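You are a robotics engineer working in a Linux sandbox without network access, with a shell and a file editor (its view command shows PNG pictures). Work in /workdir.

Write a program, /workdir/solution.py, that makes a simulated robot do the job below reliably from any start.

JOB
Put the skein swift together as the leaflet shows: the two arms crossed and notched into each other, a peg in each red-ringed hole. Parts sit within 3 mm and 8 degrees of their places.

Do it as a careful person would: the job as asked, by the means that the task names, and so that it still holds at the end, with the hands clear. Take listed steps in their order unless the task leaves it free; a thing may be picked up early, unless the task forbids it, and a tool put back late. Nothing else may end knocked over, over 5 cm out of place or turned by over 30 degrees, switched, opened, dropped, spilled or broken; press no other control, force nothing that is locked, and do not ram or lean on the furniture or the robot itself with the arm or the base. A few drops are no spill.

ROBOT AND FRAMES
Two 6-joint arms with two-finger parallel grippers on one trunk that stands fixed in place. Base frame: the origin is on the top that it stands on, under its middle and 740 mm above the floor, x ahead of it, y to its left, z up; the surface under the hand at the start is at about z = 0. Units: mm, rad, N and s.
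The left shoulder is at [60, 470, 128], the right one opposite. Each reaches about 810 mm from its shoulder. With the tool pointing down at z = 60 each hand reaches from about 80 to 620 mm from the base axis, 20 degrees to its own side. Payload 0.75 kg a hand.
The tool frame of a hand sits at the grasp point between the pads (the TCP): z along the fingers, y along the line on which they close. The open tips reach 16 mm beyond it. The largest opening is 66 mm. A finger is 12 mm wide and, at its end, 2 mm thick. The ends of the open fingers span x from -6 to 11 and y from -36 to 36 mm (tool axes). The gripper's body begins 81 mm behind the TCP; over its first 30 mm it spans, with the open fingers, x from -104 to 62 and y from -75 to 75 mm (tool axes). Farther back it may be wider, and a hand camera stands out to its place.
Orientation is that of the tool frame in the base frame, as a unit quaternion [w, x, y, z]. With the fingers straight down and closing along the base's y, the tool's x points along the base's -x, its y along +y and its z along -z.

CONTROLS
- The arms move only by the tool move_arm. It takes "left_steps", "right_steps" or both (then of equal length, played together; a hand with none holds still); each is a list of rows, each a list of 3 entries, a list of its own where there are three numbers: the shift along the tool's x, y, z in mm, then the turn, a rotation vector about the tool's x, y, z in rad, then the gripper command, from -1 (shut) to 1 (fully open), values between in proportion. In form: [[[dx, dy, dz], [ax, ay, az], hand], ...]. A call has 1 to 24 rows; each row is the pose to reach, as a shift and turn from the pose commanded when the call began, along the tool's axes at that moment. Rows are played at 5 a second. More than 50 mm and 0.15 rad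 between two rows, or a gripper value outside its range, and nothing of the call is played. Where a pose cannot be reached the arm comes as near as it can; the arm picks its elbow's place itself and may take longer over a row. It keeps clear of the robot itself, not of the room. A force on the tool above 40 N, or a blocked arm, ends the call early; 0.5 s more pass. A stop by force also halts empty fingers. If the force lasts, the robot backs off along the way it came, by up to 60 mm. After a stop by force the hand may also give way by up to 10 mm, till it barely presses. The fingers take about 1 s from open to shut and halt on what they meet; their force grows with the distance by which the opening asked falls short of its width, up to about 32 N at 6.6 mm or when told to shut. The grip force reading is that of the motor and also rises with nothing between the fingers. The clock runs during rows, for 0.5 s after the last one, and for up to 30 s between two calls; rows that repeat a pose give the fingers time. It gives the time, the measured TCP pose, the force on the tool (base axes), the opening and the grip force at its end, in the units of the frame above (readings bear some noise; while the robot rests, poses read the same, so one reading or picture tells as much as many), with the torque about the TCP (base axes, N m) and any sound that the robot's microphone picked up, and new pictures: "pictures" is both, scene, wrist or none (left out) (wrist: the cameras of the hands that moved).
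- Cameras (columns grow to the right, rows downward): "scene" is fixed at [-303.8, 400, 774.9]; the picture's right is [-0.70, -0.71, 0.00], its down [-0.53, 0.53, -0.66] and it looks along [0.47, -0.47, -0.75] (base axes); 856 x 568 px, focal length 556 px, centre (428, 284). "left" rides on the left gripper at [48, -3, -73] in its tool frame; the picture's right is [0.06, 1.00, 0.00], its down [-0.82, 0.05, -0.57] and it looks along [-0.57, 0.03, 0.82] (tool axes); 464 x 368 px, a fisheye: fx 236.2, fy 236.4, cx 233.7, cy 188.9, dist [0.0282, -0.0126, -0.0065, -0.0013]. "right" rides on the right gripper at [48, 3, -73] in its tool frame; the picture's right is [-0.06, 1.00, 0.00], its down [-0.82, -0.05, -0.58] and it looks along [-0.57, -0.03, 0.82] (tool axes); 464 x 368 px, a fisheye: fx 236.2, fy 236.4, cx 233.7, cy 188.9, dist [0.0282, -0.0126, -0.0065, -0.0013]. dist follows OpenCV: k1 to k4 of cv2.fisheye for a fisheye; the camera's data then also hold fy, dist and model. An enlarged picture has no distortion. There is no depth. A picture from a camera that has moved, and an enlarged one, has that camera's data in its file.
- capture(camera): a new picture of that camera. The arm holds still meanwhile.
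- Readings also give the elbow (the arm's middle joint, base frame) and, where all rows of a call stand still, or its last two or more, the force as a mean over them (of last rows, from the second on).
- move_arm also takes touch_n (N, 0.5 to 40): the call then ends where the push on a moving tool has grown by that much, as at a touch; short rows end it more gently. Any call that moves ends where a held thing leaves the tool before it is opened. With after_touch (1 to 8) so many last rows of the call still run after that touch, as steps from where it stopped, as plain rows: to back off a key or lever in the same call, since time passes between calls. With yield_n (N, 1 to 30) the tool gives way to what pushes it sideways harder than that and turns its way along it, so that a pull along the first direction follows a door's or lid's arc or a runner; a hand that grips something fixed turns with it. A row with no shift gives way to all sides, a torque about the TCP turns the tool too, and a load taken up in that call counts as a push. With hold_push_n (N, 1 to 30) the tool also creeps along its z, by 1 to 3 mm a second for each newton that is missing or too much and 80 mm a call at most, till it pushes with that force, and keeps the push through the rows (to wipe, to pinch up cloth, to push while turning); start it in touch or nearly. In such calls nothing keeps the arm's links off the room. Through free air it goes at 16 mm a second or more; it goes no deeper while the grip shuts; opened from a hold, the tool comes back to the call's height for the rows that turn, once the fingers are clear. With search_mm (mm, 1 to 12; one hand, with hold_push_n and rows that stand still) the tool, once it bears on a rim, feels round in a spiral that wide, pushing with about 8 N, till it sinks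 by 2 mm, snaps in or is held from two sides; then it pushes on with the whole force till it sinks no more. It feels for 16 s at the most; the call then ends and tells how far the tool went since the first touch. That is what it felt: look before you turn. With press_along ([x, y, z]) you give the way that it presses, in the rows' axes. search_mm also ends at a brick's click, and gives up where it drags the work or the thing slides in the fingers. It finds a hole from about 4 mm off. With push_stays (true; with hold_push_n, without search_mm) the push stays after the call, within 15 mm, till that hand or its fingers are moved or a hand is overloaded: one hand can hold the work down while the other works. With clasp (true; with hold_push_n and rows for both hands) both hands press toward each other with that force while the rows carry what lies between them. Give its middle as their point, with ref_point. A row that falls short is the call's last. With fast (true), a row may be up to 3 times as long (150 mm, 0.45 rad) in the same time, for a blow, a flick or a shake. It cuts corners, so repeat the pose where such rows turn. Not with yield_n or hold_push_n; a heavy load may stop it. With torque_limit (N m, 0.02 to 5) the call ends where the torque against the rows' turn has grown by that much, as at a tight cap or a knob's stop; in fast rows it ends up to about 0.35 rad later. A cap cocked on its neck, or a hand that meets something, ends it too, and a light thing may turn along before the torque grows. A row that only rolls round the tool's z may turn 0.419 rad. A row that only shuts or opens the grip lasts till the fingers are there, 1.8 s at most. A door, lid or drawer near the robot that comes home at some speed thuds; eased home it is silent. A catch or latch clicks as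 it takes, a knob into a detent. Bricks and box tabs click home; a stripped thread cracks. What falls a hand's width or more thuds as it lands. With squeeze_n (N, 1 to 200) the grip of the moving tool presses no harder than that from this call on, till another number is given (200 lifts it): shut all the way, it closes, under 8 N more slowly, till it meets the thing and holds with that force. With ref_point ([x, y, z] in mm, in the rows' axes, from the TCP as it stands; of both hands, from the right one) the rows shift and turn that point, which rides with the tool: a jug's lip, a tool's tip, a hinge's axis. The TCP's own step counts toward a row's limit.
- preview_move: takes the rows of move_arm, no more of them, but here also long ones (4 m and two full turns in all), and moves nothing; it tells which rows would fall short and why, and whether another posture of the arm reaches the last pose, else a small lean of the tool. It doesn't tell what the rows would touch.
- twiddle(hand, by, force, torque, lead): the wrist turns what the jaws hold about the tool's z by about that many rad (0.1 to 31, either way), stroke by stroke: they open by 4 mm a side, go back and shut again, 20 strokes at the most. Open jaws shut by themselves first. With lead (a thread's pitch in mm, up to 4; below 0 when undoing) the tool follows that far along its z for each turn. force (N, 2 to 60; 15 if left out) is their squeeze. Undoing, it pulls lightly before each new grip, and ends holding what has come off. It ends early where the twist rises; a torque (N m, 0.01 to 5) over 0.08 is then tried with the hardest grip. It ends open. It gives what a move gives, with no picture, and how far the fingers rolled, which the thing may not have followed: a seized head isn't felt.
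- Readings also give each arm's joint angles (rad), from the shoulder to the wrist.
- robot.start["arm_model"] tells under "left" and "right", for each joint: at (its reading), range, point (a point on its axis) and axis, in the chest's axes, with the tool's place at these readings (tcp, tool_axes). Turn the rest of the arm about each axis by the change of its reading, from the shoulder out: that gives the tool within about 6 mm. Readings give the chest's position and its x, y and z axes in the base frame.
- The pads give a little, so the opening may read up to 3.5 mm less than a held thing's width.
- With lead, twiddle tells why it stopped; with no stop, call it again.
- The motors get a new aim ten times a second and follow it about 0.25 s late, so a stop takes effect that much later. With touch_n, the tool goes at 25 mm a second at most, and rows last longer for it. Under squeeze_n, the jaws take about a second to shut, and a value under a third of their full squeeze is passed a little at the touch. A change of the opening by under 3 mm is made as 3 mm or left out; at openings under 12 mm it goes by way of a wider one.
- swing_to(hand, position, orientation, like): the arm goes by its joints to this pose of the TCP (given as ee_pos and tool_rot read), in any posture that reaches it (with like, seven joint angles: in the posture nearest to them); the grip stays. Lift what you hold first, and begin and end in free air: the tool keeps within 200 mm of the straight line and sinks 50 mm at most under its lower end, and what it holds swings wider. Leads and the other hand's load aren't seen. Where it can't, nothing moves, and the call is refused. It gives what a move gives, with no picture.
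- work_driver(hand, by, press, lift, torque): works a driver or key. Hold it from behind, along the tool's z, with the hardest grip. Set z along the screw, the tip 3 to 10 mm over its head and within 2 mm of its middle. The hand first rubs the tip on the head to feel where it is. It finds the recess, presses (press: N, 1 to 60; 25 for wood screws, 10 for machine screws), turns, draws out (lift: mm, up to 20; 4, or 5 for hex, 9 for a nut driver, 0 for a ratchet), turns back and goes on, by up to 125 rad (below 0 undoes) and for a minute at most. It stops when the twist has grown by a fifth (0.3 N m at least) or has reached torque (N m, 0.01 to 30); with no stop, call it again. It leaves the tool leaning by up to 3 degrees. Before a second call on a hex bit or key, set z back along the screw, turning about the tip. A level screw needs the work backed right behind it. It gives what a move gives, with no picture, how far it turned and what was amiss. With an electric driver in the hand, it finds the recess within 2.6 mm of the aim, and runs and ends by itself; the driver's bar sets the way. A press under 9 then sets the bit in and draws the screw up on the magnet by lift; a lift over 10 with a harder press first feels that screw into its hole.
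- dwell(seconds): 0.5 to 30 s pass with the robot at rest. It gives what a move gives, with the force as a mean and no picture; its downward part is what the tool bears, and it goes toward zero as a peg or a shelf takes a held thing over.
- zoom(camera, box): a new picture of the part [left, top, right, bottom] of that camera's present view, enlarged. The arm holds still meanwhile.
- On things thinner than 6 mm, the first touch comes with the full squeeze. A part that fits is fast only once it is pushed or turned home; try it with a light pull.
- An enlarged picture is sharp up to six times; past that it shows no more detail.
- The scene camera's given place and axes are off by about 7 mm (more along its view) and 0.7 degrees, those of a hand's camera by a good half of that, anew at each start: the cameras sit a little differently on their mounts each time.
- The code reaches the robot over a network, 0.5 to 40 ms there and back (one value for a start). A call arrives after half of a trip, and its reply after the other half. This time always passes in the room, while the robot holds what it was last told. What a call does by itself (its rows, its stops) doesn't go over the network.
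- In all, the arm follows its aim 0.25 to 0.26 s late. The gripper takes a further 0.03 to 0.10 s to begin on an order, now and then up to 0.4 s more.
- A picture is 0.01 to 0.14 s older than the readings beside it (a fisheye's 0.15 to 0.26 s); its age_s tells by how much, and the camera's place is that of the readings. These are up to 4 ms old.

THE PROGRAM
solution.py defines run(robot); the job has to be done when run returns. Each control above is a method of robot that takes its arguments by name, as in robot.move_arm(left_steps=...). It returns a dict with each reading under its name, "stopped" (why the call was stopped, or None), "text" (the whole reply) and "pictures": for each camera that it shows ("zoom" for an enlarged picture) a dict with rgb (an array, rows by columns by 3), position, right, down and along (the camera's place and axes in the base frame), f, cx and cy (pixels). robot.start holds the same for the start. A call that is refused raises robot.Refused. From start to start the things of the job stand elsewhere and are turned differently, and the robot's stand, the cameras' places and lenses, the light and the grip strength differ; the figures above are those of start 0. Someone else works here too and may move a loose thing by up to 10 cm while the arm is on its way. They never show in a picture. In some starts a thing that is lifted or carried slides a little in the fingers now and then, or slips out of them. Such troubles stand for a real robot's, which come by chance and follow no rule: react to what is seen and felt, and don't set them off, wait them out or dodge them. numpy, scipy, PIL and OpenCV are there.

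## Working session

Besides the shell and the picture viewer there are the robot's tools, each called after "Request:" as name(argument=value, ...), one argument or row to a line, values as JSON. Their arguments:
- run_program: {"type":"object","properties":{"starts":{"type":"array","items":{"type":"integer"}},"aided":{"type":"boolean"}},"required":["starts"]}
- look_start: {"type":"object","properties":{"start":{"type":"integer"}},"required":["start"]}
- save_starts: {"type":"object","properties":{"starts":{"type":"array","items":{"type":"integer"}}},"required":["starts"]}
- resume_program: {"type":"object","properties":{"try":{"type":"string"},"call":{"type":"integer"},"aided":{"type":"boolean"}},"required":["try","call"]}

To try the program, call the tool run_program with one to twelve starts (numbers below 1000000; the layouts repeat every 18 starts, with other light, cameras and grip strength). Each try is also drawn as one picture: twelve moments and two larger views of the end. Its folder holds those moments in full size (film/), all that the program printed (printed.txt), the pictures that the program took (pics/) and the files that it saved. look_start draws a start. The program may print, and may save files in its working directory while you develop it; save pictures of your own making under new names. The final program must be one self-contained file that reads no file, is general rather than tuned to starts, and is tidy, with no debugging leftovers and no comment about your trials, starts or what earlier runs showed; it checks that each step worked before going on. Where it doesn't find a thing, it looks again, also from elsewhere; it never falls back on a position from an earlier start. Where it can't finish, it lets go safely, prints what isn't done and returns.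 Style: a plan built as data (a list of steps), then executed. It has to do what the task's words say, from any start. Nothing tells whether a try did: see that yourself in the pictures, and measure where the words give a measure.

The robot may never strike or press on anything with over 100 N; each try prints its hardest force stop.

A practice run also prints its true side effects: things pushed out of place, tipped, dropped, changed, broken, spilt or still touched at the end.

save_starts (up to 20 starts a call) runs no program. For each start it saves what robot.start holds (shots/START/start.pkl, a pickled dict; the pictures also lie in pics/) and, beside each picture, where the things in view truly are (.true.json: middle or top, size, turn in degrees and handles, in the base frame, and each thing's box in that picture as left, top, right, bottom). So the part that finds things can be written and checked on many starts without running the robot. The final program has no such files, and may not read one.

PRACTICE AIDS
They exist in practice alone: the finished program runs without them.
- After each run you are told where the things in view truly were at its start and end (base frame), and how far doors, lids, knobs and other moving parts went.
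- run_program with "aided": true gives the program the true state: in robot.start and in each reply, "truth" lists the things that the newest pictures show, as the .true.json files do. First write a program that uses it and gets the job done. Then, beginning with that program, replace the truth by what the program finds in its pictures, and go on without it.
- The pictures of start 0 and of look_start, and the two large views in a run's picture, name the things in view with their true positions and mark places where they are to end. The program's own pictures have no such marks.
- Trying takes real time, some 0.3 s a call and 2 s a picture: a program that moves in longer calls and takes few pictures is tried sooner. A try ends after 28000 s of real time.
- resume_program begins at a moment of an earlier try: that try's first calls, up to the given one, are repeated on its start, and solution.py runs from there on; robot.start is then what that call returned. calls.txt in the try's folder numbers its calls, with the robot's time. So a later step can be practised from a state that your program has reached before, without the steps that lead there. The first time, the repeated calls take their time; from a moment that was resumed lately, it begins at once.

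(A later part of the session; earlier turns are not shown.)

```bash
cd /workdir && ls . src dev && wc -l src/*.py && cat src/a_vision.py
```

```text
.:
__pycache__
bak
dev
pics
runs
shots
solution.py
src
start0
v

dev:
base.py
build.sh
d1.py
d2.py
d3.py
e1.py
e2.py
e3.py
e4.py
e5.py
e6.py
e7.py
fits.pkl
hook.py
k1.py
k2.py
k3.py
kin.py
lib.py
m1.py
m10.py
m2.py
m3.py
m4.py
m5.py
m6.py
m7.py
m8.py
m9.py
mont.py
p1.py
p2.py
p3.py
peg.txt
pics.py
s1.py
s2.py
show.py
tools.py
vis0.py

src:
a_vision.py
b_robot.py
c_table.py
d_steps.py
  540 src/a_vision.py
  218 src/b_robot.py
  311 src/c_table.py
  327 src/d_steps.py
 1396 total
"""Assemble a skein swift: dark arm on the foot's pin, pale arm across it, four pegs in the ringed holes."""
import itertools
from functools import partial

import cv2
import numpy as np
from scipy.optimize import least_squares
from scipy.spatial.transform import Rotation

UP = np.array([0.0, 0.0, 1.0])
DEG = np.pi / 180
PROBE = np.array([(0.0, 0, 0), (60, 0, 0), (0, 0, 60)])


# ---------------------------------------------------------------- rigid geometry

def unit(v):
    return v / (np.linalg.norm(v, axis=-1, keepdims=True) + 1e-12)


def wrap(angle):
    return (angle + np.pi) % (2 * np.pi) - np.pi


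def turn(rotvec):
    return cv2.Rodrigues(np.asarray(rotvec, float))[0]


def rotvec_of(matrix):
    return Rotation.from_matrix(matrix).as_rotvec()


def swing(a, b):
    """Shortest rotation that takes direction a to direction b."""
    axis = np.cross(a, b)
    return turn(unit(axis) * np.arctan2(np.linalg.norm(axis), a @ b))


def angle_between(a, b):
    return np.arctan2(np.linalg.norm(np.cross(a, b)), a @ b)


def about(axis, angles):
    """Rotations about the x, y or z axis (0, 1, 2), one for each angle."""
    angles = np.asarray(angles, float)
    i, j = (axis + 1) % 3, (axis + 2) % 3
    R = np.zeros(angles.shape + (3, 3))
    R[..., axis, axis] = 1
    R[..., i, i] = R[..., j, j] = np.cos(angles)
    R[..., j, i] = np.sin(angles)
    R[..., i, j] = -R[..., j, i]
    return R


class Pose:
    """A rigid placement with rotation R and position t, or a stack of such placements."""

    def __init__(self, R=None, t=(0, 0, 0)):
        self.R = np.eye(3) if R is None else np.asarray(R, float)
        self.t = np.asarray(t, float) + np.zeros(self.R.shape[:-1])

    @staticmethod
    def flat(x, y, z=0.0, yaw=0.0):
        return Pose(about(2, yaw), (x, y, z))

    def __call__(self, points):
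        points = np.asarray(points, float)
        if self.R.ndim == 2:
            return points @ self.R.T + self.t
        return points @ self.R.swapaxes(-1, -2) + self.t[..., None, :]

    def __matmul__(self, other):
        return Pose(self.R @ other.R, (self.R @ other.t[..., None])[..., 0] + self.t)

    def __getitem__(self, index):
        return Pose(self.R[index], self.t[index])

    def inv(self):
        return Pose(self.R.T, -self.R.T @ self.t)

    def local(self, points):
        return (np.asarray(points, float) - self.t) @ self.R

    def shifted(self, by):
        return Pose(self.R, self.t + by)

    def turned(self, R, pivot):
        return Pose(R @ self.R, pivot + R @ (self.t - pivot))

    @property
    def axis(self):
        return self.R[..., 2]

    @property
    def yaw(self):
        return np.arctan2(self.R[1, 0], self.R[0, 0])


# ---------------------------------------------------------------- shapes of the parts

def line_points(a, b, step):
    a, b = np.asarray(a, float), np.asarray(b, float)
    n = max(1, int(round(np.linalg.norm(b - a) / step)))
    return a + ((np.arange(n) + 0.5) / n)[:, None] * (b - a), np.tile(unit(b - a), (n, 1))


def circle_points(centre, radius, step):
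    n = int(np.clip(2 * np.pi * radius / step, 16, 120))
    a = (np.arange(n) + 0.5) * 2 * np.pi / n
    radial = np.c_[np.cos(a), np.sin(a), np.zeros(n)]
    return np.asarray(centre, float) + radius * radial, np.cross(UP, radial)


def join(pieces):
    return np.vstack([p for p, _ in pieces]), np.vstack([t for _, t in pieces])


class Shape:
    """A solid with inside(points) and edges(eye, step), both in its own frame."""
    MARCH = np.cumsum(np.linspace(0.7, 4.0, 56))

    def hides(self, points, eye):
        rays = unit(eye - points)
        return self.inside(points[:, None] + rays[:, None] * self.MARCH[:, None]).any(1)

    def outline(self, eye, step):
        points, tangents = self.edges(eye, step)
        seen = ~self.hides(points, eye)
        return points[seen], tangents[seen]


class Turned(Shape):
    """A solid of revolution about z; profile rows are (radius, height, shows as a sharp rim)."""

    def __init__(self, profile):
        self.r, self.z, self.sharp = np.array(profile, float).T

    def inside(self, p):
        return np.hypot(p[..., 0], p[..., 1]) < np.interp(p[..., 2], self.z, self.r, 0, 0) - 0.12

    def edges(self, eye, step):
        pieces = []
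        dr, dz = np.diff(np.r_[0, self.r, 0]), np.diff(np.r_[self.z[0], self.z, self.z[-1]])
        bearing, away = np.arctan2(eye[1], eye[0]), max(np.hypot(eye[0], eye[1]), 1e-6)
        for i, (r, z) in enumerate(zip(self.r, self.z)):
            points, tangents = circle_points((0, 0, z), r, step)
            out, up = (points[:, :2] @ eye[:2]) / r - r, eye[2] - z
            below, above = dz[i] * out - dr[i] * up > 0, dz[i + 1] * out - dr[i + 1] * up > 0
            convex = dr[i] * dz[i + 1] - dz[i] * dr[i + 1] > 0
            keep = ((below != above) & convex) | (below & above & (self.sharp[i] > 0))
            pieces.append((points[keep], tangents[keep]))
            if i + 1 < len(self.r) and dz[i + 1] > 0.5:
                graze = (r + dr[i + 1] / dz[i + 1] * up) / away
                for side in (-1, 1) if abs(graze) < 1 else ():
                    a = bearing + side * np.arccos(graze)
                    radial = np.array([np.cos(a), np.sin(a), 0])
                    pieces.append(line_points(r * radial + z * UP, self.r[i + 1] * radial + self.z[i + 1] * UP, step))
        return join(pieces)


class Board(Shape):
    """A box standing on z = 0, with an optional notch across its middle and circles drawn on top."""

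    def __init__(self, length, width, height, notch=0.0, notch_up=True, circles=()):
        self.half, self.side, self.height = length / 2, width / 2, height
        self.notch, self.notch_up, self.circles = notch / 2, notch_up, circles

    def inside(self, p):
        x, y, z = np.abs(p[..., 0]), np.abs(p[..., 1]), p[..., 2]
        solid = (x < self.half - 0.1) & (y < self.side - 0.1) & (z > 0.1) & (z < self.height - 0.1)
        if self.notch:
            level = z - self.height / 2 if self.notch_up else self.height / 2 - z
            solid &= ~((x < self.notch + 0.1) & (level > -0.1))
        return solid

    def edges(self, eye, step):
        L, n, h = self.half, self.notch, self.height
        section = [(-L, 0), (L, 0), (L, h)] + ([(n, h), (n, h / 2), (-n, h / 2), (-n, h)] if n else []) + [(-L, h)]
        if not self.notch_up:
            section = [(x, h - z) for x, z in section]
        pieces = []
        for (x0, z0), (x1, z1) in zip(section, section[1:] + section[:1]):
            pieces += [line_points((x0, y, z0), (x1, y, z1), 2 * step) for y in (-self.side, self.side)]
            pieces.append(line_points((x0, -self.side, z0), (x0, self.side, z0), step))
        pieces += [circle_points((x, y, z), r, step / 2) for x, y, z, r in self.circles]
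        return join(pieces)


class Easel(Shape):
    """The leaflet: a sheet that leans back from the front edge of its base."""

    def __init__(self, width, depth, set_back, height):
        self.half, self.depth = width / 2, depth
        self.slant = np.hypot(set_back, height)
        self.face = Pose(about(0, -np.arctan2(set_back, height)), (0, -depth / 2, 0))

    def hides(self, points, eye):
        p, eye = self.face.local(points), self.face.local(eye)
        through = p + (eye - p) * (p[:, 1] / (p[:, 1] - eye[1]))[:, None]
        return (p[:, 1] * np.sign(eye[1]) < -1) & (np.abs(through[:, 0]) < self.half) & (through[:, 2] < self.slant)

    def edges(self, eye, step):
        section = [self.face((0, 0, self.slant)), self.face.t, np.array([0, self.depth / 2, 0])]
        across = np.array([self.half, 0, 0])
        return join([line_points(p - across, p + across, 2 * step) for p in section] +
                    [line_points(a + side, b + side, 2 * step) for side in (across, -across) for a, b in zip(section, section[1:])])


ARM_LENGTH, ARM_WIDTH, ARM_HEIGHT, NOTCH = 320.0, 30.0, 20.0, 31.0
RING_AT, RING_RADIUS, HOLE_RADIUS = 115.0, 12.6, 4.4
SEAT_HEIGHT, PIN_TOP, FOOT_RADIUS = 42.0, 76.0, 66.0
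PEG_LENGTH, TENON = 85.0, 13.0
BLOCK_HEIGHT = 24.0
BLOCK_HOLES = [(x, y) for x in (-30.0, 30.0) for y in (-35.0, 35.0)]


def swift_arm(notch_up):
    circles = [(0, 0, ARM_HEIGHT / 2 if notch_up else ARM_HEIGHT, HOLE_RADIUS)]
    for end in (-1, 1):
        circles += [(end * x, 0, ARM_HEIGHT, HOLE_RADIUS) for x in (85.0, RING_AT, 145.0)]
        circles.append((end * RING_AT, 0, ARM_HEIGHT, RING_RADIUS))
    return Board(ARM_LENGTH, ARM_WIDTH, ARM_HEIGHT, NOTCH, notch_up, circles)


ARMS = {"dark": swift_arm(True), "pale": swift_arm(False)}
BLOCK = Board(110.0, 120.0, BLOCK_HEIGHT)
LEAFLET = Easel(420.0, 192.0, 141.0, 265.0)
FOOT = Turned([(65.9, 0, 0), (65.9, 7.2, 0), (64, 8.4, 0), (20, 18, 1), (12.4, 29, 0), (18, 38, 0), (18, 39.7, 0),
               (17, 39.71, 0), (17, 42, 1), (4, 42.01, 1), (4, 74.1, 0), (2.8, 76, 0)])
PEG = Turned([(2.8, 0, 0), (4, 1.8, 0), (4, 13, 0), (8.95, 13.01, 1), (8.95, 19, 0), (7, 27, 0), (6.95, 63, 0),
              (10.9, 73.4, 0), (10.7, 80.9, 0), (5.5, 84.8, 0), (1, 85, 0)])


# ---------------------------------------------------------------- pictures

def camera_pose(picture):
    u, _, vt = np.linalg.svd(np.array([picture[k] for k in ("right", "down", "along")], float).T)
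    return Pose(u @ vt, picture["position"])


class View:
    """One picture with its camera; hidden marks the pixels that the robot itself covers."""

    def __init__(self, picture):
        self.rgb = np.ascontiguousarray(picture["rgb"], dtype=np.uint8)
        self.pose = camera_pose(picture)
        self.focal = np.array([picture["f"], picture.get("fy", picture["f"])], float)
        self.centre = np.array([picture["cx"], picture["cy"]], float) - 0.5
        self.fisheye = np.asarray(picture["dist"], float) if picture.get("model") == "fisheye" else None
        self.size = np.array(self.rgb.shape[1::-1])
        self.hidden = np.zeros(self.rgb.shape[:2], np.uint8)
        self.lab = cv2.cvtColor(self.rgb.astype(np.float32) / 255, cv2.COLOR_RGB2Lab)
        soft = cv2.GaussianBlur(self.lab, (0, 0), 0.8)
        self.slopes = [cv2.Sobel(soft, cv2.CV_32F, dx, 1 - dx, scale=1 / 8) for dx in (1, 0)]

    @property
    def eye(self):
        return self.pose.t

    def bend(self, angle):
        return angle * (1 + sum(k * angle ** (2 * i + 2) for i, k in enumerate(self.fisheye)))

    def project(self, points):
        p = self.pose.local(points)
        if self.fisheye is None:
            return p[..., :2] / np.maximum(p[..., 2:], 1.0) * self.focal + self.centre
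        off = np.linalg.norm(p[..., :2], axis=-1, keepdims=True) + 1e-9
        return p[..., :2] / off * self.bend(np.minimum(np.arctan2(off, p[..., 2:]), 1.45)) * self.focal + self.centre

    def rays(self, pixels):
        m = (np.asarray(pixels, float) - self.centre) / self.focal
        if self.fisheye is not None:
            off = np.linalg.norm(m, axis=-1, keepdims=True) + 1e-9
            angles = np.linspace(0, 1.45, 200)
            m = m / off * np.tan(np.interp(off, self.bend(angles), angles))
        return unit(np.concatenate([m, np.ones_like(m[..., :1])], -1)) @ self.pose.R.T

    def on_level(self, pixels, height):
        rays = self.rays(pixels)
        return self.eye + rays * ((height - self.eye[2]) / np.minimum(rays[..., 2:], -1e-3))

    def hide(self, polygon):
        """Mark what lies behind a closed polygon in space."""
        border = np.vstack([np.linspace(a, b, 12) for a, b in zip(polygon, np.roll(polygon, -1, 0))])
        pixels = np.round(np.clip(self.project(border), -2e4, 2e4)).astype(np.int32)
        cv2.fillPoly(self.hidden, [pixels], 1)
        cv2.polylines(self.hidden, [pixels], True, 1, 7)

    def hide_balls(self, centres, radii):
        depths = self.pose.local(centres)[:, 2]
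        for pixel, radius, depth in zip(self.project(centres), radii, depths):
            if depth > radius:
                cv2.circle(self.hidden, (int(pixel[0]), int(pixel[1])), int(self.focal[0] * radius / depth), 1, -1)

    def box_round(self, points):
        """The picture's part that holds these points, as a box to zoom on."""
        pixels = self.project(points)
        low, high = np.clip(pixels.min(0), 0, self.size - 40), np.clip(pixels.max(0), 40, self.size)
        middle, half = (low + high) / 2, np.maximum((high - low) / 2, 20)
        return [int(round(v)) for v in np.r_[np.maximum(middle - half, 0), np.minimum(middle + half, self.size)]]

    def shows(self, pixels, border=3):
        inside = ((pixels > border) & (pixels < self.size - 1 - border)).all(-1)
        at = np.clip(np.round(pixels), 0, self.size - 1).astype(int)
        return inside & (self.hidden[at[..., 1], at[..., 0]] == 0)

    @staticmethod
    def sample(image, pixels):
        flat = np.asarray(pixels, np.float32).reshape(-1, 2)
        padded = np.pad(flat, ((0, -len(flat) % 1024), (0, 0))).reshape(-1, 1024, 2)
        values = cv2.remap(image, padded, None, cv2.INTER_LINEAR, borderMode=cv2.BORDER_REPLICATE)
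        return values.reshape(-1, *image.shape[2:])[:len(flat)].reshape(*pixels.shape[:-1], *image.shape[2:])

    def contrast(self, pixels, normals):
        """Colour change per pixel across the given normals."""
        along = [self.sample(slope, pixels) * normals[..., k:k + 1] for k, slope in enumerate(self.slopes)]
        return np.linalg.norm(along[0] + along[1], axis=-1)

    def edge_offsets(self, pixels, normals, reach):
        """For each pixel, the offset along its normal of the best edge within reach, and that edge's strength."""
        step = max(0.5, reach / 16)
        offsets = np.arange(-reach - step, reach + 1.5 * step, step)
        spots = pixels[:, None] + normals[:, None] * offsets[:, None]
        sideways = normals[:, None, ::-1] * [1.2, -1.2]
        s = sum(self.contrast(spots + k * sideways, normals[:, None]) for k in (-1, 0, 1)) / 3
        left, mid, right = s[:, :-2], s[:, 1:-1], s[:, 2:]
        peak = (mid >= left) & (mid > right) & self.shows(spots[:, 1:-1], 1)
        merit = np.where(peak, mid / (mid + 4.0) * np.exp(-0.6 * (offsets[1:-1] / reach) ** 2), 0)
        rows, best = np.arange(len(pixels)), merit.argmax(1)
        a, b, c = left[rows, best], mid[rows, best], right[rows, best]
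        fine = np.clip(0.5 * (a - c) / np.minimum(a - 2 * b + c, -1e-6), -0.5, 0.5)
        return offsets[1:-1][best] + fine * step, np.where(merit[rows, best] > 0, b, 0.0)


# ---------------------------------------------------------------- fitting a shape to pictures

def in_sight(view, points, others):
    """Which points are in the picture and not behind any of the other (shape, pose)."""
    seen = view.shows(view.project(points)) & (view.pose.local(points)[:, 2] > 15)
    for shape, pose in others:
        seen[seen] = ~shape.hides(pose.local(points[seen]), pose.local(view.eye))
    return seen


def contour(view, shape, pose, others=(), spacing=5.0):
    """Visible edge points of a placed shape: in its own frame, as pixels, and their normals in the picture."""
    scale = view.focal[0] / max(np.linalg.norm(pose.t - view.eye), 100.0)
    points, tangents = shape.outline(pose.local(view.eye), np.clip(spacing / scale, 0.8, 6.0))
    seen = in_sight(view, pose(points), others)
    pixels = view.project(pose(points[seen]))
    direction = unit(view.project(pose(points[seen] + 0.2 * tangents[seen])) - pixels)
    return points[seen], pixels, direction[:, ::-1] * [1, -1]


class Fit:
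    """A fitted pose; support is the share of the visible outline that lies on an edge, spread the position's error."""

    def __init__(self, pose, support=0.0, spread=np.inf, count=0):
        self.pose, self.support, self.spread, self.count = pose, support, spread, count


def refine(views, shape, pose, reaches=(10, 6, 3, 2), others=(), give=(4, 4, 30), shift=30.0):
    """Pull the outline of a shape onto the edges in the pictures.

    give (degrees about the shape's own axes) and shift (mm) say how far the first guess may be off.
    """
    start = pose
    firmness = 1 / np.r_[np.multiply(give, DEG), shift * np.ones(3)]
    probes = np.diag([1e-4] * 3 + [1e-2] * 3)

    def moved(base, x):
        return Pose(base.R @ turn(x[:3]), base.t + x[3:])

    for reach in np.repeat(reaches, 2):
        marks = []
        for view in views:
            points, pixels, normals = contour(view, shape, pose, others)
            if len(points):
                offsets, strength = view.edge_offsets(pixels, normals, reach)
                marks.append((view, points, pixels + normals * offsets[:, None], normals, strength))
        if sum(len(mark[1]) for mark in marks) < 12:
            return Fit(start)

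        def misses(p):
            return np.concatenate([((v.project(p(pts)) - aim) * n).sum(1) for v, pts, aim, n, _ in marks])

        strength = np.concatenate([mark[4] for mark in marks])
        trust = strength ** 2 / (strength ** 2 + 2.5 ** 2)
        miss = misses(pose)
        slope = np.array([(misses(moved(pose, probe)) - miss) / probe.sum() for probe in probes]).T
        drift = np.r_[rotvec_of(start.R.T @ pose.R), pose.t - start.t]
        x = np.zeros(6)
        for scale in (reach, reach / 2, reach / 4, reach / 5, reach / 5):
            weight = trust / (1 + ((miss + slope @ x) / scale) ** 2) / (3 * scale) ** 2
            normal = slope.T @ (slope * weight[:, None]) + np.diag(firmness ** 2)
            x = -np.linalg.solve(normal, slope.T @ (weight * miss) + firmness ** 2 * drift)
        pose = moved(pose, x)
    on_edge = (np.abs(miss + slope @ x) < 1.0) & (strength > 1.5)
    return Fit(pose, on_edge.mean(), np.sqrt(np.trace(np.linalg.inv(normal)[3:, 3:])), len(miss))


def edge_map(view, width):
    """For eight directions, how well an edge of that direction is met within width pixels."""
    gx, gy = view.slopes
    xx, xy, yy = (gx * gx).sum(2), (gx * gy).sum(2), (gy * gy).sum(2)
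    maps = []
    for a in np.arange(8) * np.pi / 8:
        power = np.maximum(xx * np.cos(a) ** 2 + xy * np.sin(2 * a) + yy * np.sin(a) ** 2, 0)
        merit = power / (power + 3.0 ** 2) * (power / (xx + yy + 1e-6)) ** 3
        merit = cv2.dilate(merit.astype(np.float32), np.ones((2 * width + 1,) * 2, np.uint8))
        maps.append(np.where(view.hidden > 0, 0.3, cv2.GaussianBlur(merit, (0, 0), width / 2)))
    return np.pad(np.array(maps), ((0, 0), (1, 1), (1, 1)), constant_values=0.3)


def slide(view, shape, pose, plane, slack, turns, others, keep=3):
    """The best places for a shape when it is slid up to slack mm over a plane and turned in it by each of turns."""
    scale = view.focal[0] / np.linalg.norm(pose.t - view.eye)
    step = max(slack / 14, 1.5 / scale)
    maps = edge_map(view, int(np.clip(round(0.6 * step * scale), 1, 8)))
    ticks = np.arange(-slack, slack + step / 2, step)
    shifts = np.array([(x, y, 0) for x in ticks for y in ticks if np.hypot(x, y) <= slack * 1.05]) @ plane.R.T
    found = []
    for angle in turns:
        turned = pose.turned(turn(plane.axis * angle), plane.t)
        points, _, normals = contour(view, shape, turned, others, spacing=8.0)
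        if len(points) < 12:
            continue
        pick = np.linspace(0, len(points) - 1, min(len(points), 220)).astype(int)
        lane = np.round(np.arctan2(normals[pick, 1], normals[pick, 0]) * 8 / np.pi).astype(int) % 8
        at = np.clip(np.round(view.project(turned(points[pick]) + shifts[:, None])), -1, view.size).astype(int) + 1
        merit = maps[lane, at[..., 1], at[..., 0]].mean(1)
        found += [(merit[i], turned.shifted(shifts[i])) for i in np.argsort(-merit)[:40]]
    best = []
    for _, place in sorted(found, key=lambda item: -item[0]):
        if len(best) < keep and all(np.abs(place(PROBE) - other(PROBE)).max() > 2.5 * step for other in best):
            best.append(place)
    return best


def match(view, shape, pose, slack, turns=(0.0,), others=(), plane=None, tilt=3.0, lift=10.0):
    """Find a shape near a guessed pose, which may also be off by about tilt degrees and lift mm in height.

    It is sought along the table, or along another plane if one is given.
    """
    def polish(guess, reaches):
        return refine([view], shape, guess, reaches, others, (tilt, tilt, 10), (30, 30, lift))

    def merit(fit):
        return fit.support - 0.02 * ((fit.pose.t[2] - pose.t[2]) / lift) ** 2

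    places = slide(view, shape, pose, plane or Pose(None, pose.t), slack, turns, others)
    fits = [polish(place, (8, 5, 3)) for place in places]
    return polish(max(fits, key=merit).pose, (4, 2)) if fits else Fit(pose)


# ---------------------------------------------------------------- searching the whole table by colour

def ramp(values, low, high):
    return np.clip((values - low) / (high - low), 0, 1)


def grid(xs, ys, zs):
    return np.array(list(itertools.product(xs, ys, zs)), float)


def both(*values):
    return [sign * v for v in values for sign in (-1, 1)]


def colours(view):
    """For each pixel, how much it looks like each material; nothing where the robot's black body is."""
    lab = cv2.GaussianBlur(view.lab, (0, 0), 0.7)
    known = (view.hidden == 0) & (lab[..., 0] > 14)
    ground = view.project(grid(range(-20, 450, 12), range(-420, 421, 12), [0]))
    tones = view.sample(lab, ground)[view.shows(ground)] if view.shows(ground).sum() > 100 else lab[known]
    tones = tones[tones[:, 0] >= np.percentile(tones[:, 0], 20)]
    L, a, b = np.moveaxis(lab - np.median(tones[tones[:, 1] <= np.percentile(tones[:, 1], 55)], axis=0), -1, 0)
    red, wood = ramp(lab[..., 1], 24, 36), ramp(a + 0.5 * b, 6, 15)
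    paper = ramp(a, 3, 6) * ramp(a + b, 30, 22) * known
    white = cv2.blur(paper * lab[..., 0] ** 3, (41, 41)) / (cv2.blur(paper * lab[..., 0] ** 2, (41, 41)) + 1e-3)
    classes = {"red": red, "wood": wood, "yellow": ramp(b, 8, 17) * wood * (1 - red), "dim": ramp(-L, 4, 14) * (1 - wood),
               "table": ramp(np.hypot(a, 0.6 * b), 7, 3) * ramp(-L, 35, 25), "paper": paper * ramp(lab[..., 0] / (white + 1), 0.7, 0.85)}
    return {name: (share * known).astype(np.float32) for name, share in classes.items()}


ARM_LOOKS = [("red", 1.0, np.vstack([circle_points((x, 0, 20), 7.6, 9)[0][::2] for x in both(RING_AT)])),
             ("red", -0.5, grid(both(30, 70), [0], [20])),
             ("wood", 0.6, grid(both(25, 45, 65, 97, 133, 154), both(7), [20])),
             ("wood", -0.4, np.vstack([grid(both(20, 80, 140), both(36), [10]), grid(both(185), [0], [10])]))]
BLOCK_LOOKS = [("yellow", 1.5, grid(both(15, 46), both(17, 50), [24])),
               ("wood", -1.2, np.vstack([grid(both(75), both(0, 45), [12]), grid(both(0, 40), both(80), [12])]))]
FOOT_LOOKS = [("dim", 1.0, np.vstack([circle_points((0, 0, 10), r, 30)[0] for r in (40, 56)])),
              ("table", 0.3, circle_points((0, 0, 0), 84, 30)[0]),
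              ("dim", -1.0, circle_points((0, 0, 0), 84, 30)[0]),
              ("yellow", 0.6, circle_points((0, 0, 42), 10, 30)[0])]
DRAWINGS = [(-175, 178, -95, 178), (-160, 158, -110, 158), (-160, 198, -110, 198), (-55, 220, 55, 182), (95, 170, 175, 225),
            (110, 165, 185, 160), (-175, 55, -90, 28), (-160, 22, -110, 30), (-55, 80, 55, 42), (-40, 35, 40, 88),
            (-20, 42, 20, 42), (90, 64, 180, 64), (135, 35, 135, 95)]
INK = np.vstack([line_points((x0, 0, z0), (x1, 0, z1), 18)[0] for x0, z0, x1, z1 in DRAWINGS])
SHEET = grid(np.linspace(-195, 195, 15), [0], np.linspace(15, 285, 11))
LEAFLET_LOOKS = [("paper", 2.0, LEAFLET.face(SHEET[np.linalg.norm(SHEET[:, None] - INK, axis=-1).min(1) > 26])),
                 ("paper", -2.0, LEAFLET.face(INK))]
LYING_PEG_LOOKS = [("wood", 1.5, grid(range(15, 81, 8), both(3), [10])),
                   ("wood", -1.5, np.vstack([grid(range(5, 90, 20), both(24), [5]), grid([-18, 103], both(5), [5])]))]
TABLE_STEP = 5.0
TABLE_X, TABLE_Y = np.arange(-450, 800, TABLE_STEP), np.arange(-650, 650, TABLE_STEP)


def likely_places(view, looks, turns, level=0.0, keep=3):
    """The (score, pose) of the places on the table where the picture's colours best fit a thing's looks."""
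    classes, plans = colours(view), {}
    x, y = np.meshgrid(TABLE_X, TABLE_Y, indexing="ij")
    margin = 60

    def from_above(name, height):
        height = round(height) if height < 50 else round(height, -1)
        if (name, height) not in plans:
            points = np.stack([x, y, np.full_like(x, level + height)], -1)
            pixels = view.project(points)
            seen = view.shows(pixels) & (view.pose.local(points)[..., 2] > 20)
            plans[name, height] = np.pad(view.sample(classes[name], pixels) * seen, margin)
        return plans[name, height]

    scores = np.zeros((len(turns),) + x.shape, np.float32)
    for score, yaw in zip(scores, turns):
        for name, weight, points in looks:
            cells = np.round(points @ about(2, yaw).T / TABLE_STEP).astype(int)[:, :2] + margin
            for (i, j), height in zip(cells, points[:, 2]):
                score += from_above(name, height)[i:i + x.shape[0], j:j + x.shape[1]] * np.float32(weight / len(points))
    best, places = scores.max(0), []
    for _ in range(keep):
        i, j = np.unravel_index(best.argmax(), best.shape)
        places.append((best[i, j], Pose.flat(x[i, j], y[i, j], level, turns[scores[:, i, j].argmax()])))
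        best[np.hypot(x - x[i, j], y - y[i, j]) < 45] = -np.inf
    return places


def colours_at(view, points, others):
    """L, a and b of those points that are in sight."""
    return view.sample(view.lab, view.project(points))[in_sight(view, points, others)].T
```

```bash
cd /workdir && cat src/b_robot.py
```

```text
# ---------------------------------------------------------------- the arms

ELBOW, FOREARM, HAND_LENGTH = np.array([60.0, 0.0, 300.0]), 300.0, 199.8
JOINT_LOW = np.array([-3.0, -1.78, 0.1, -3.0, 0.15, -3.0])
JOINT_HIGH = np.array([3.0, 1.19, 3.0, 3.0, 2.15, 3.0])
DEAD_BAND = np.array([0.002, 0.012, 0.008, 0.004, 0.005, 0.004])
OFFSET_SPREAD = np.array([0.6, 0.6, 0.6, 2.0, 1.2, 2.5]) * DEG
PARKED = np.array([0.0, -0.15, 1.3, 0.0, 2.05, 0.0])
WAIST, SHOULDER, WRIST_PITCH, WRIST_ROLL = 0, 1, 4, 5
FULL_OPENING = 66.0
FINGER_EDGE = np.array([(18.0, 18.3, -28.5), (8.9, 0, 15.6), (-1.6, 0, 15.7), (-10.7, 2.1, -15.5)])
FINGER_ROOT = np.array([(-25.0, 1, -72), (-25, 150, -72), (26, 150, -44), (26, 28, -42)])
RAIL = np.array([(-10.0, -200, -69), (-10, 200, -69), (-10, 200, -105), (-10, -200, -105)])

# The links as balls (x, y, z, radius) in their own frames; a finger's y is counted from its pad.
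UPPER_BALLS = np.array([(0, 0, z, 30) for z in range(90, 290, 35)] + [(5, 0, 295, 38), (55, 0, 300, 48)], float)
FORE_BALLS = np.array([(0, 0, z, 32) for z in range(40, 170, 32)] + [(0, 0, z, 46) for z in (200, 235, 270, 300)], float)
BODY_BALLS = np.array([(0, 0, -165, 42), (5, 0, -125, 44), (48, 0, -73, 16), (-45, 0, -112, 28), (-84, 0, -108, 36)] +
                      [(x, y, -98, 26) for x in (-2, 34) for y in (-50, -17, 17, 50)] + [(10, y, -100, 22) for y in (-80, 80)], float)
FINGER_BALLS = np.array([(3.5, 2, 10, 6.5), (3.5, 4.5, 0, 8.5), (3.5, 8, -13, 13), (3, 13, -32, 20), (2, 17, -58, 25)])


class Trouble(Exception):
    """Something did not go as intended; the step may be tried again."""


class Fingers(Shape):
    """The edges of both fingers that the hand's own camera sees, placed by a pose in the tool frame."""

    def __init__(self, opening, frame):
        self.lines = [frame.local((FINGER_EDGE + (0, opening / 2, 0)) * (1, side, 1))[::side] for side in (1, -1)]

    def outline(self, eye, step):
        return join([line_points(a, b, 1.0) for line in self.lines for a, b in zip(line, line[1:])])


class Hand:
    """One arm with its gripper and camera.

    Joint angles q are true ones: the motors' readings plus offsets that are learnt from what the camera sees.
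    """

    def __init__(self, robot, side):
        start = robot.start
        self.robot, self.side, self.sign = robot, side, 1 if side == "left" else -1
        self.shoulder = Pose(np.transpose(start["chest axes"]), start["chest position"])((60.0, 470.0 * self.sign, 0))
        self.read(start)
        self.aim, self.aim_lost, self.offsets = self.reading, np.zeros(6, bool), np.zeros(6)
        self.lags = np.array([-DEAD_BAND, DEAD_BAND])
        self.opening = FULL_OPENING
        self.lens = View(start["pictures"][side])
        self.mount = self.given_mount = self.forward(self.reading).inv() @ self.lens.pose
        self.sightings = []
        self.load = self.hold = None

    # -- kinematics

    def links(self, q):
        """Poses of the upper arm, the forearm and the tool, for one posture or a stack of them."""
        q = np.moveaxis(q, -1, 0)
        upper = Pose(about(2, q[0]) @ about(1, q[1]), self.shoulder)
        fore = upper @ Pose(about(1, q[2]), ELBOW)
        wrist = fore @ Pose(about(2, q[3]) @ about(1, q[4]) @ about(2, q[5]), FOREARM * UP)
        return upper, fore, wrist @ Pose(None, HAND_LENGTH * UP)

    def forward(self, q):
        return self.links(q)[2]

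    def inverse(self, tool):
        """Elbow-up postures for tool poses; out of reach, the stretched arm points at them."""
        x, y, z = np.moveaxis(tool.t - HAND_LENGTH * tool.axis - self.shoulder, -1, 0)
        upper, crank = np.linalg.norm(ELBOW), np.arctan2(ELBOW[0], ELBOW[2])
        waist, slope, span = np.arctan2(y, x), np.arctan2(np.hypot(x, y), z), np.sqrt(x * x + y * y + z * z)
        rise = slope - np.arccos(np.clip((upper ** 2 + span ** 2 - FOREARM ** 2) / (2 * upper * span), -1, 1)) - crank
        fall = slope + np.arccos(np.clip((FOREARM ** 2 + span ** 2 - upper ** 2) / (2 * FOREARM * span), -1, 1))
        M = (about(2, waist) @ about(1, fall)).swapaxes(-1, -2) @ tool.R
        return np.stack([waist, rise, fall - rise, np.arctan2(M[..., 1, 2], M[..., 0, 2]),
                         np.arccos(np.clip(M[..., 2, 2], -1, 1)), np.arctan2(M[..., 2, 1], -M[..., 2, 0])], -1)

    def balls(self, q, opening):
        """Centres and radii of balls that cover the arm; those of the fingers come last."""
        fingers = [(FINGER_BALLS + (0, opening / 2, 0, 0)) * (1, side, 1, 1) for side in (1, -1)]
        groups = [UPPER_BALLS, FORE_BALLS, np.vstack([BODY_BALLS, *fingers])]
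        centres = [link(group[:, :3]) for link, group in zip(self.links(q), groups)]
        return np.concatenate(centres, -2), np.vstack(groups)[:, 3]

    @property
    def q(self):
        return self.reading + self.offsets

    @property
    def tool(self):
        return self.forward(self.q)

    # -- moving

    def read(self, reply):
        w, x, y, z = reply[self.side + "_tool_rot"]
        self.reading = self.inverse(Pose(Rotation.from_quat([x, y, z, w]).as_matrix(), reply[self.side + "_ee_pos"]))
        self.width = reply[self.side + "_width"]

    def play(self, aims):
        """Send joint aims to the arm, as rows of tool poses."""
        for first in range(0, len(aims), 24):
            batch = aims[first:first + 24]
            steps = self.forward(self.aim).inv() @ self.forward(batch)
            grip = float(2 * self.opening / FULL_OPENING - 1)
            rows = [[t.tolist(), turning.tolist(), grip] for t, turning in zip(steps.t, rotvec_of(steps.R))]
            reply = self.robot.move_arm(**{self.side + "_steps": rows})
            self.read(reply)
            self.aim = batch[-1]
            if reply["stopped"]:
                self.aim, self.aim_lost = self.reading.copy(), np.ones(6, bool)
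                raise Trouble(f"the {self.side} arm was stopped: {reply['stopped']}")

    def move(self, q, pace=28.0, may_touch=False):
        """Go straight through joint space to q, at most pace mm a row.

        Friction makes a joint trail its aim. How far it does so each way is learnt from slow, free moves.
        """
        change, before = q - self.q, self.reading
        moving, way = np.abs(change) > 0.0008, ((change > 0).astype(int), np.arange(6))
        goal = np.where(moving, q - self.offsets + self.lags[way], self.aim)
        start = goal - change * moving
        course = self.forward(np.linspace(start, goal, 17))
        speed = max(np.linalg.norm(np.diff(course.t, axis=0), axis=1).max() / pace,
                    np.linalg.norm(rotvec_of(course.R[:-1].swapaxes(1, 2) @ course.R[1:]), axis=1).max() / (pace / 240))
        strides = np.ones(int(np.ceil(16 * speed)) + 2)
        strides[[0, -1]] = 0.4
        share = np.r_[np.cumsum(strides) / strides.sum(), 1]
        self.play(start + share[:, None] * (goal - start))
        if not may_touch and pace < 25:
            shortfall = (q - self.q) * moving
            found = self.aim_lost & moving & ((self.reading - before) * np.sign(change) > 0.01)
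            self.aim, self.aim_lost = self.aim - shortfall * found, self.aim_lost & ~found
            self.lags[way] += 0.5 * shortfall * ~found

    def settle(self, q, pace=28.0):
        """Move to q, then make up for what the soft joints fell short."""
        self.move(q, pace)
        for _ in range(2):
            if np.linalg.norm(self.tool.t - self.forward(q).t) > 2.0:
                self.move(np.where(np.abs(q - self.q) > 0.4 * DEAD_BAND, q, self.q), pace)

    def stir(self, q, point, radius):
        """Circle a point that rides on the tool round where posture q has it, while the other joints keep their push."""
        joints, centre = [WAIST, WRIST_PITCH], self.aim.copy()
        centre[joints] = (q - self.offsets + self.lags.mean(0))[joints]
        levers = np.linalg.norm(self.forward(q + 1e-3 * np.eye(6)[joints])(point[None])[:, 0] - self.forward(q)(point), axis=1) / 1e-3
        angles = np.arange(11) * np.pi / 4
        aims = np.tile(centre, (len(angles) + 2, 1))
        aims[:-2, joints] += np.c_[np.cos(angles), np.sin(angles)] * (radius / levers + DEAD_BAND[joints])
        self.play(aims)

    def grip(self, opening):
        self.opening = opening
        self.play(np.tile(self.aim, (4, 1)))

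    # -- seeing

    def look(self, points=None):
        """A new picture of the hand's camera: the whole view, or enlarged round the given points."""
        self.lens.pose = self.tool @ self.mount
        box = None if points is None else self.lens.box_round(points)
        if box is None or np.hypot(box[2] - box[0], box[3] - box[1]) > 400:
            picture = self.robot.capture(camera=self.side)["pictures"][self.side]
        else:
            picture = self.robot.zoom(camera=self.side, box=box)["pictures"]["zoom"]
        view = View(picture)
        self.reading = self.inverse(view.pose @ self.given_mount.inv())
        tool = self.tool
        view.pose = tool @ self.mount
        view.hide(tool(RAIL))
        for side in (1, -1):
            view.hide(tool((np.vstack([FINGER_EDGE, FINGER_ROOT]) + (0, self.width / 2, 0)) * (1, side, 1)))
        return view

    def find_mount(self):
        """Learn how the camera truly sits on the hand from where the open fingers show in its picture."""
        views = [self.lens, View(self.robot.capture(camera=self.side)["pictures"][self.side])]
        fingers = Fingers(FULL_OPENING, self.given_mount)
        shifts = np.array(list(itertools.product(np.arange(-10, 10.1, 1.0), repeat=3)))
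        darker_inside = 0
        for view in views:
            view.pose = Pose()
            points, _, normals = contour(view, fingers, Pose())
            pixels = view.project(points[::2] + shifts[:, None])
            inside, outside = (view.sample(view.lab[..., 0], pixels + k * normals[::2]) for k in (2, -2))
            darker_inside += np.tanh((outside - inside) / 15).mean(1)
        fit = refine(views, fingers, Pose(None, shifts[darker_inside.argmax()]), (3, 2, 2), give=(0.25,) * 3, shift=4.0)
        if fit.support > 0.5:
            self.mount = self.given_mount @ fit.pose.inv()
        return fit.support > 0.5

    def learn(self, name, pose, tilt_error, anchor=None):
        """Improve the joint offsets from a thing seen to stand at pose; returns that pose as corrected by them.

        Things stand level on the table, mostly stay where they were, and anchor is where the scene camera has them.
        """
        seen = self.tool.inv() @ pose
        earlier = [i for i, sighting in enumerate(self.sightings) if sighting[0] == name]
        self.sightings.append((name, self.reading, seen.R, seen.t, tilt_error, (earlier or [len(self.sightings)])[-1],
                               np.full(4, np.nan) if anchor is None or earlier else anchor))
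        readings, R, t, tilt_errors, last, anchors = (np.array(column) for column in list(zip(*self.sightings))[1:])

        def misses(offsets):
            poses = self.forward(readings + offsets) @ Pose(R, t)
            place = poses.t[:, :2]
            heading = np.cross(poses.R[:, :2, 0], anchors[:, 2:])
            return np.nan_to_num(np.c_[poses.t[:, 2] / 2.0, poses.R[:, 2, :2] / (tilt_errors * DEG), (place - place[last]) / 1.5,
                                       (place - anchors[:, :2]) / 14.0, heading / (1.0 * DEG)]).ravel()

        for loss in ("soft_l1", "cauchy"):
            self.offsets = least_squares(lambda x: np.r_[misses(x), x / OFFSET_SPREAD], self.offsets, loss=loss, f_scale=2.0,
                                         x_scale=0.01, max_nfev=15).x
        return self.tool @ seen
```

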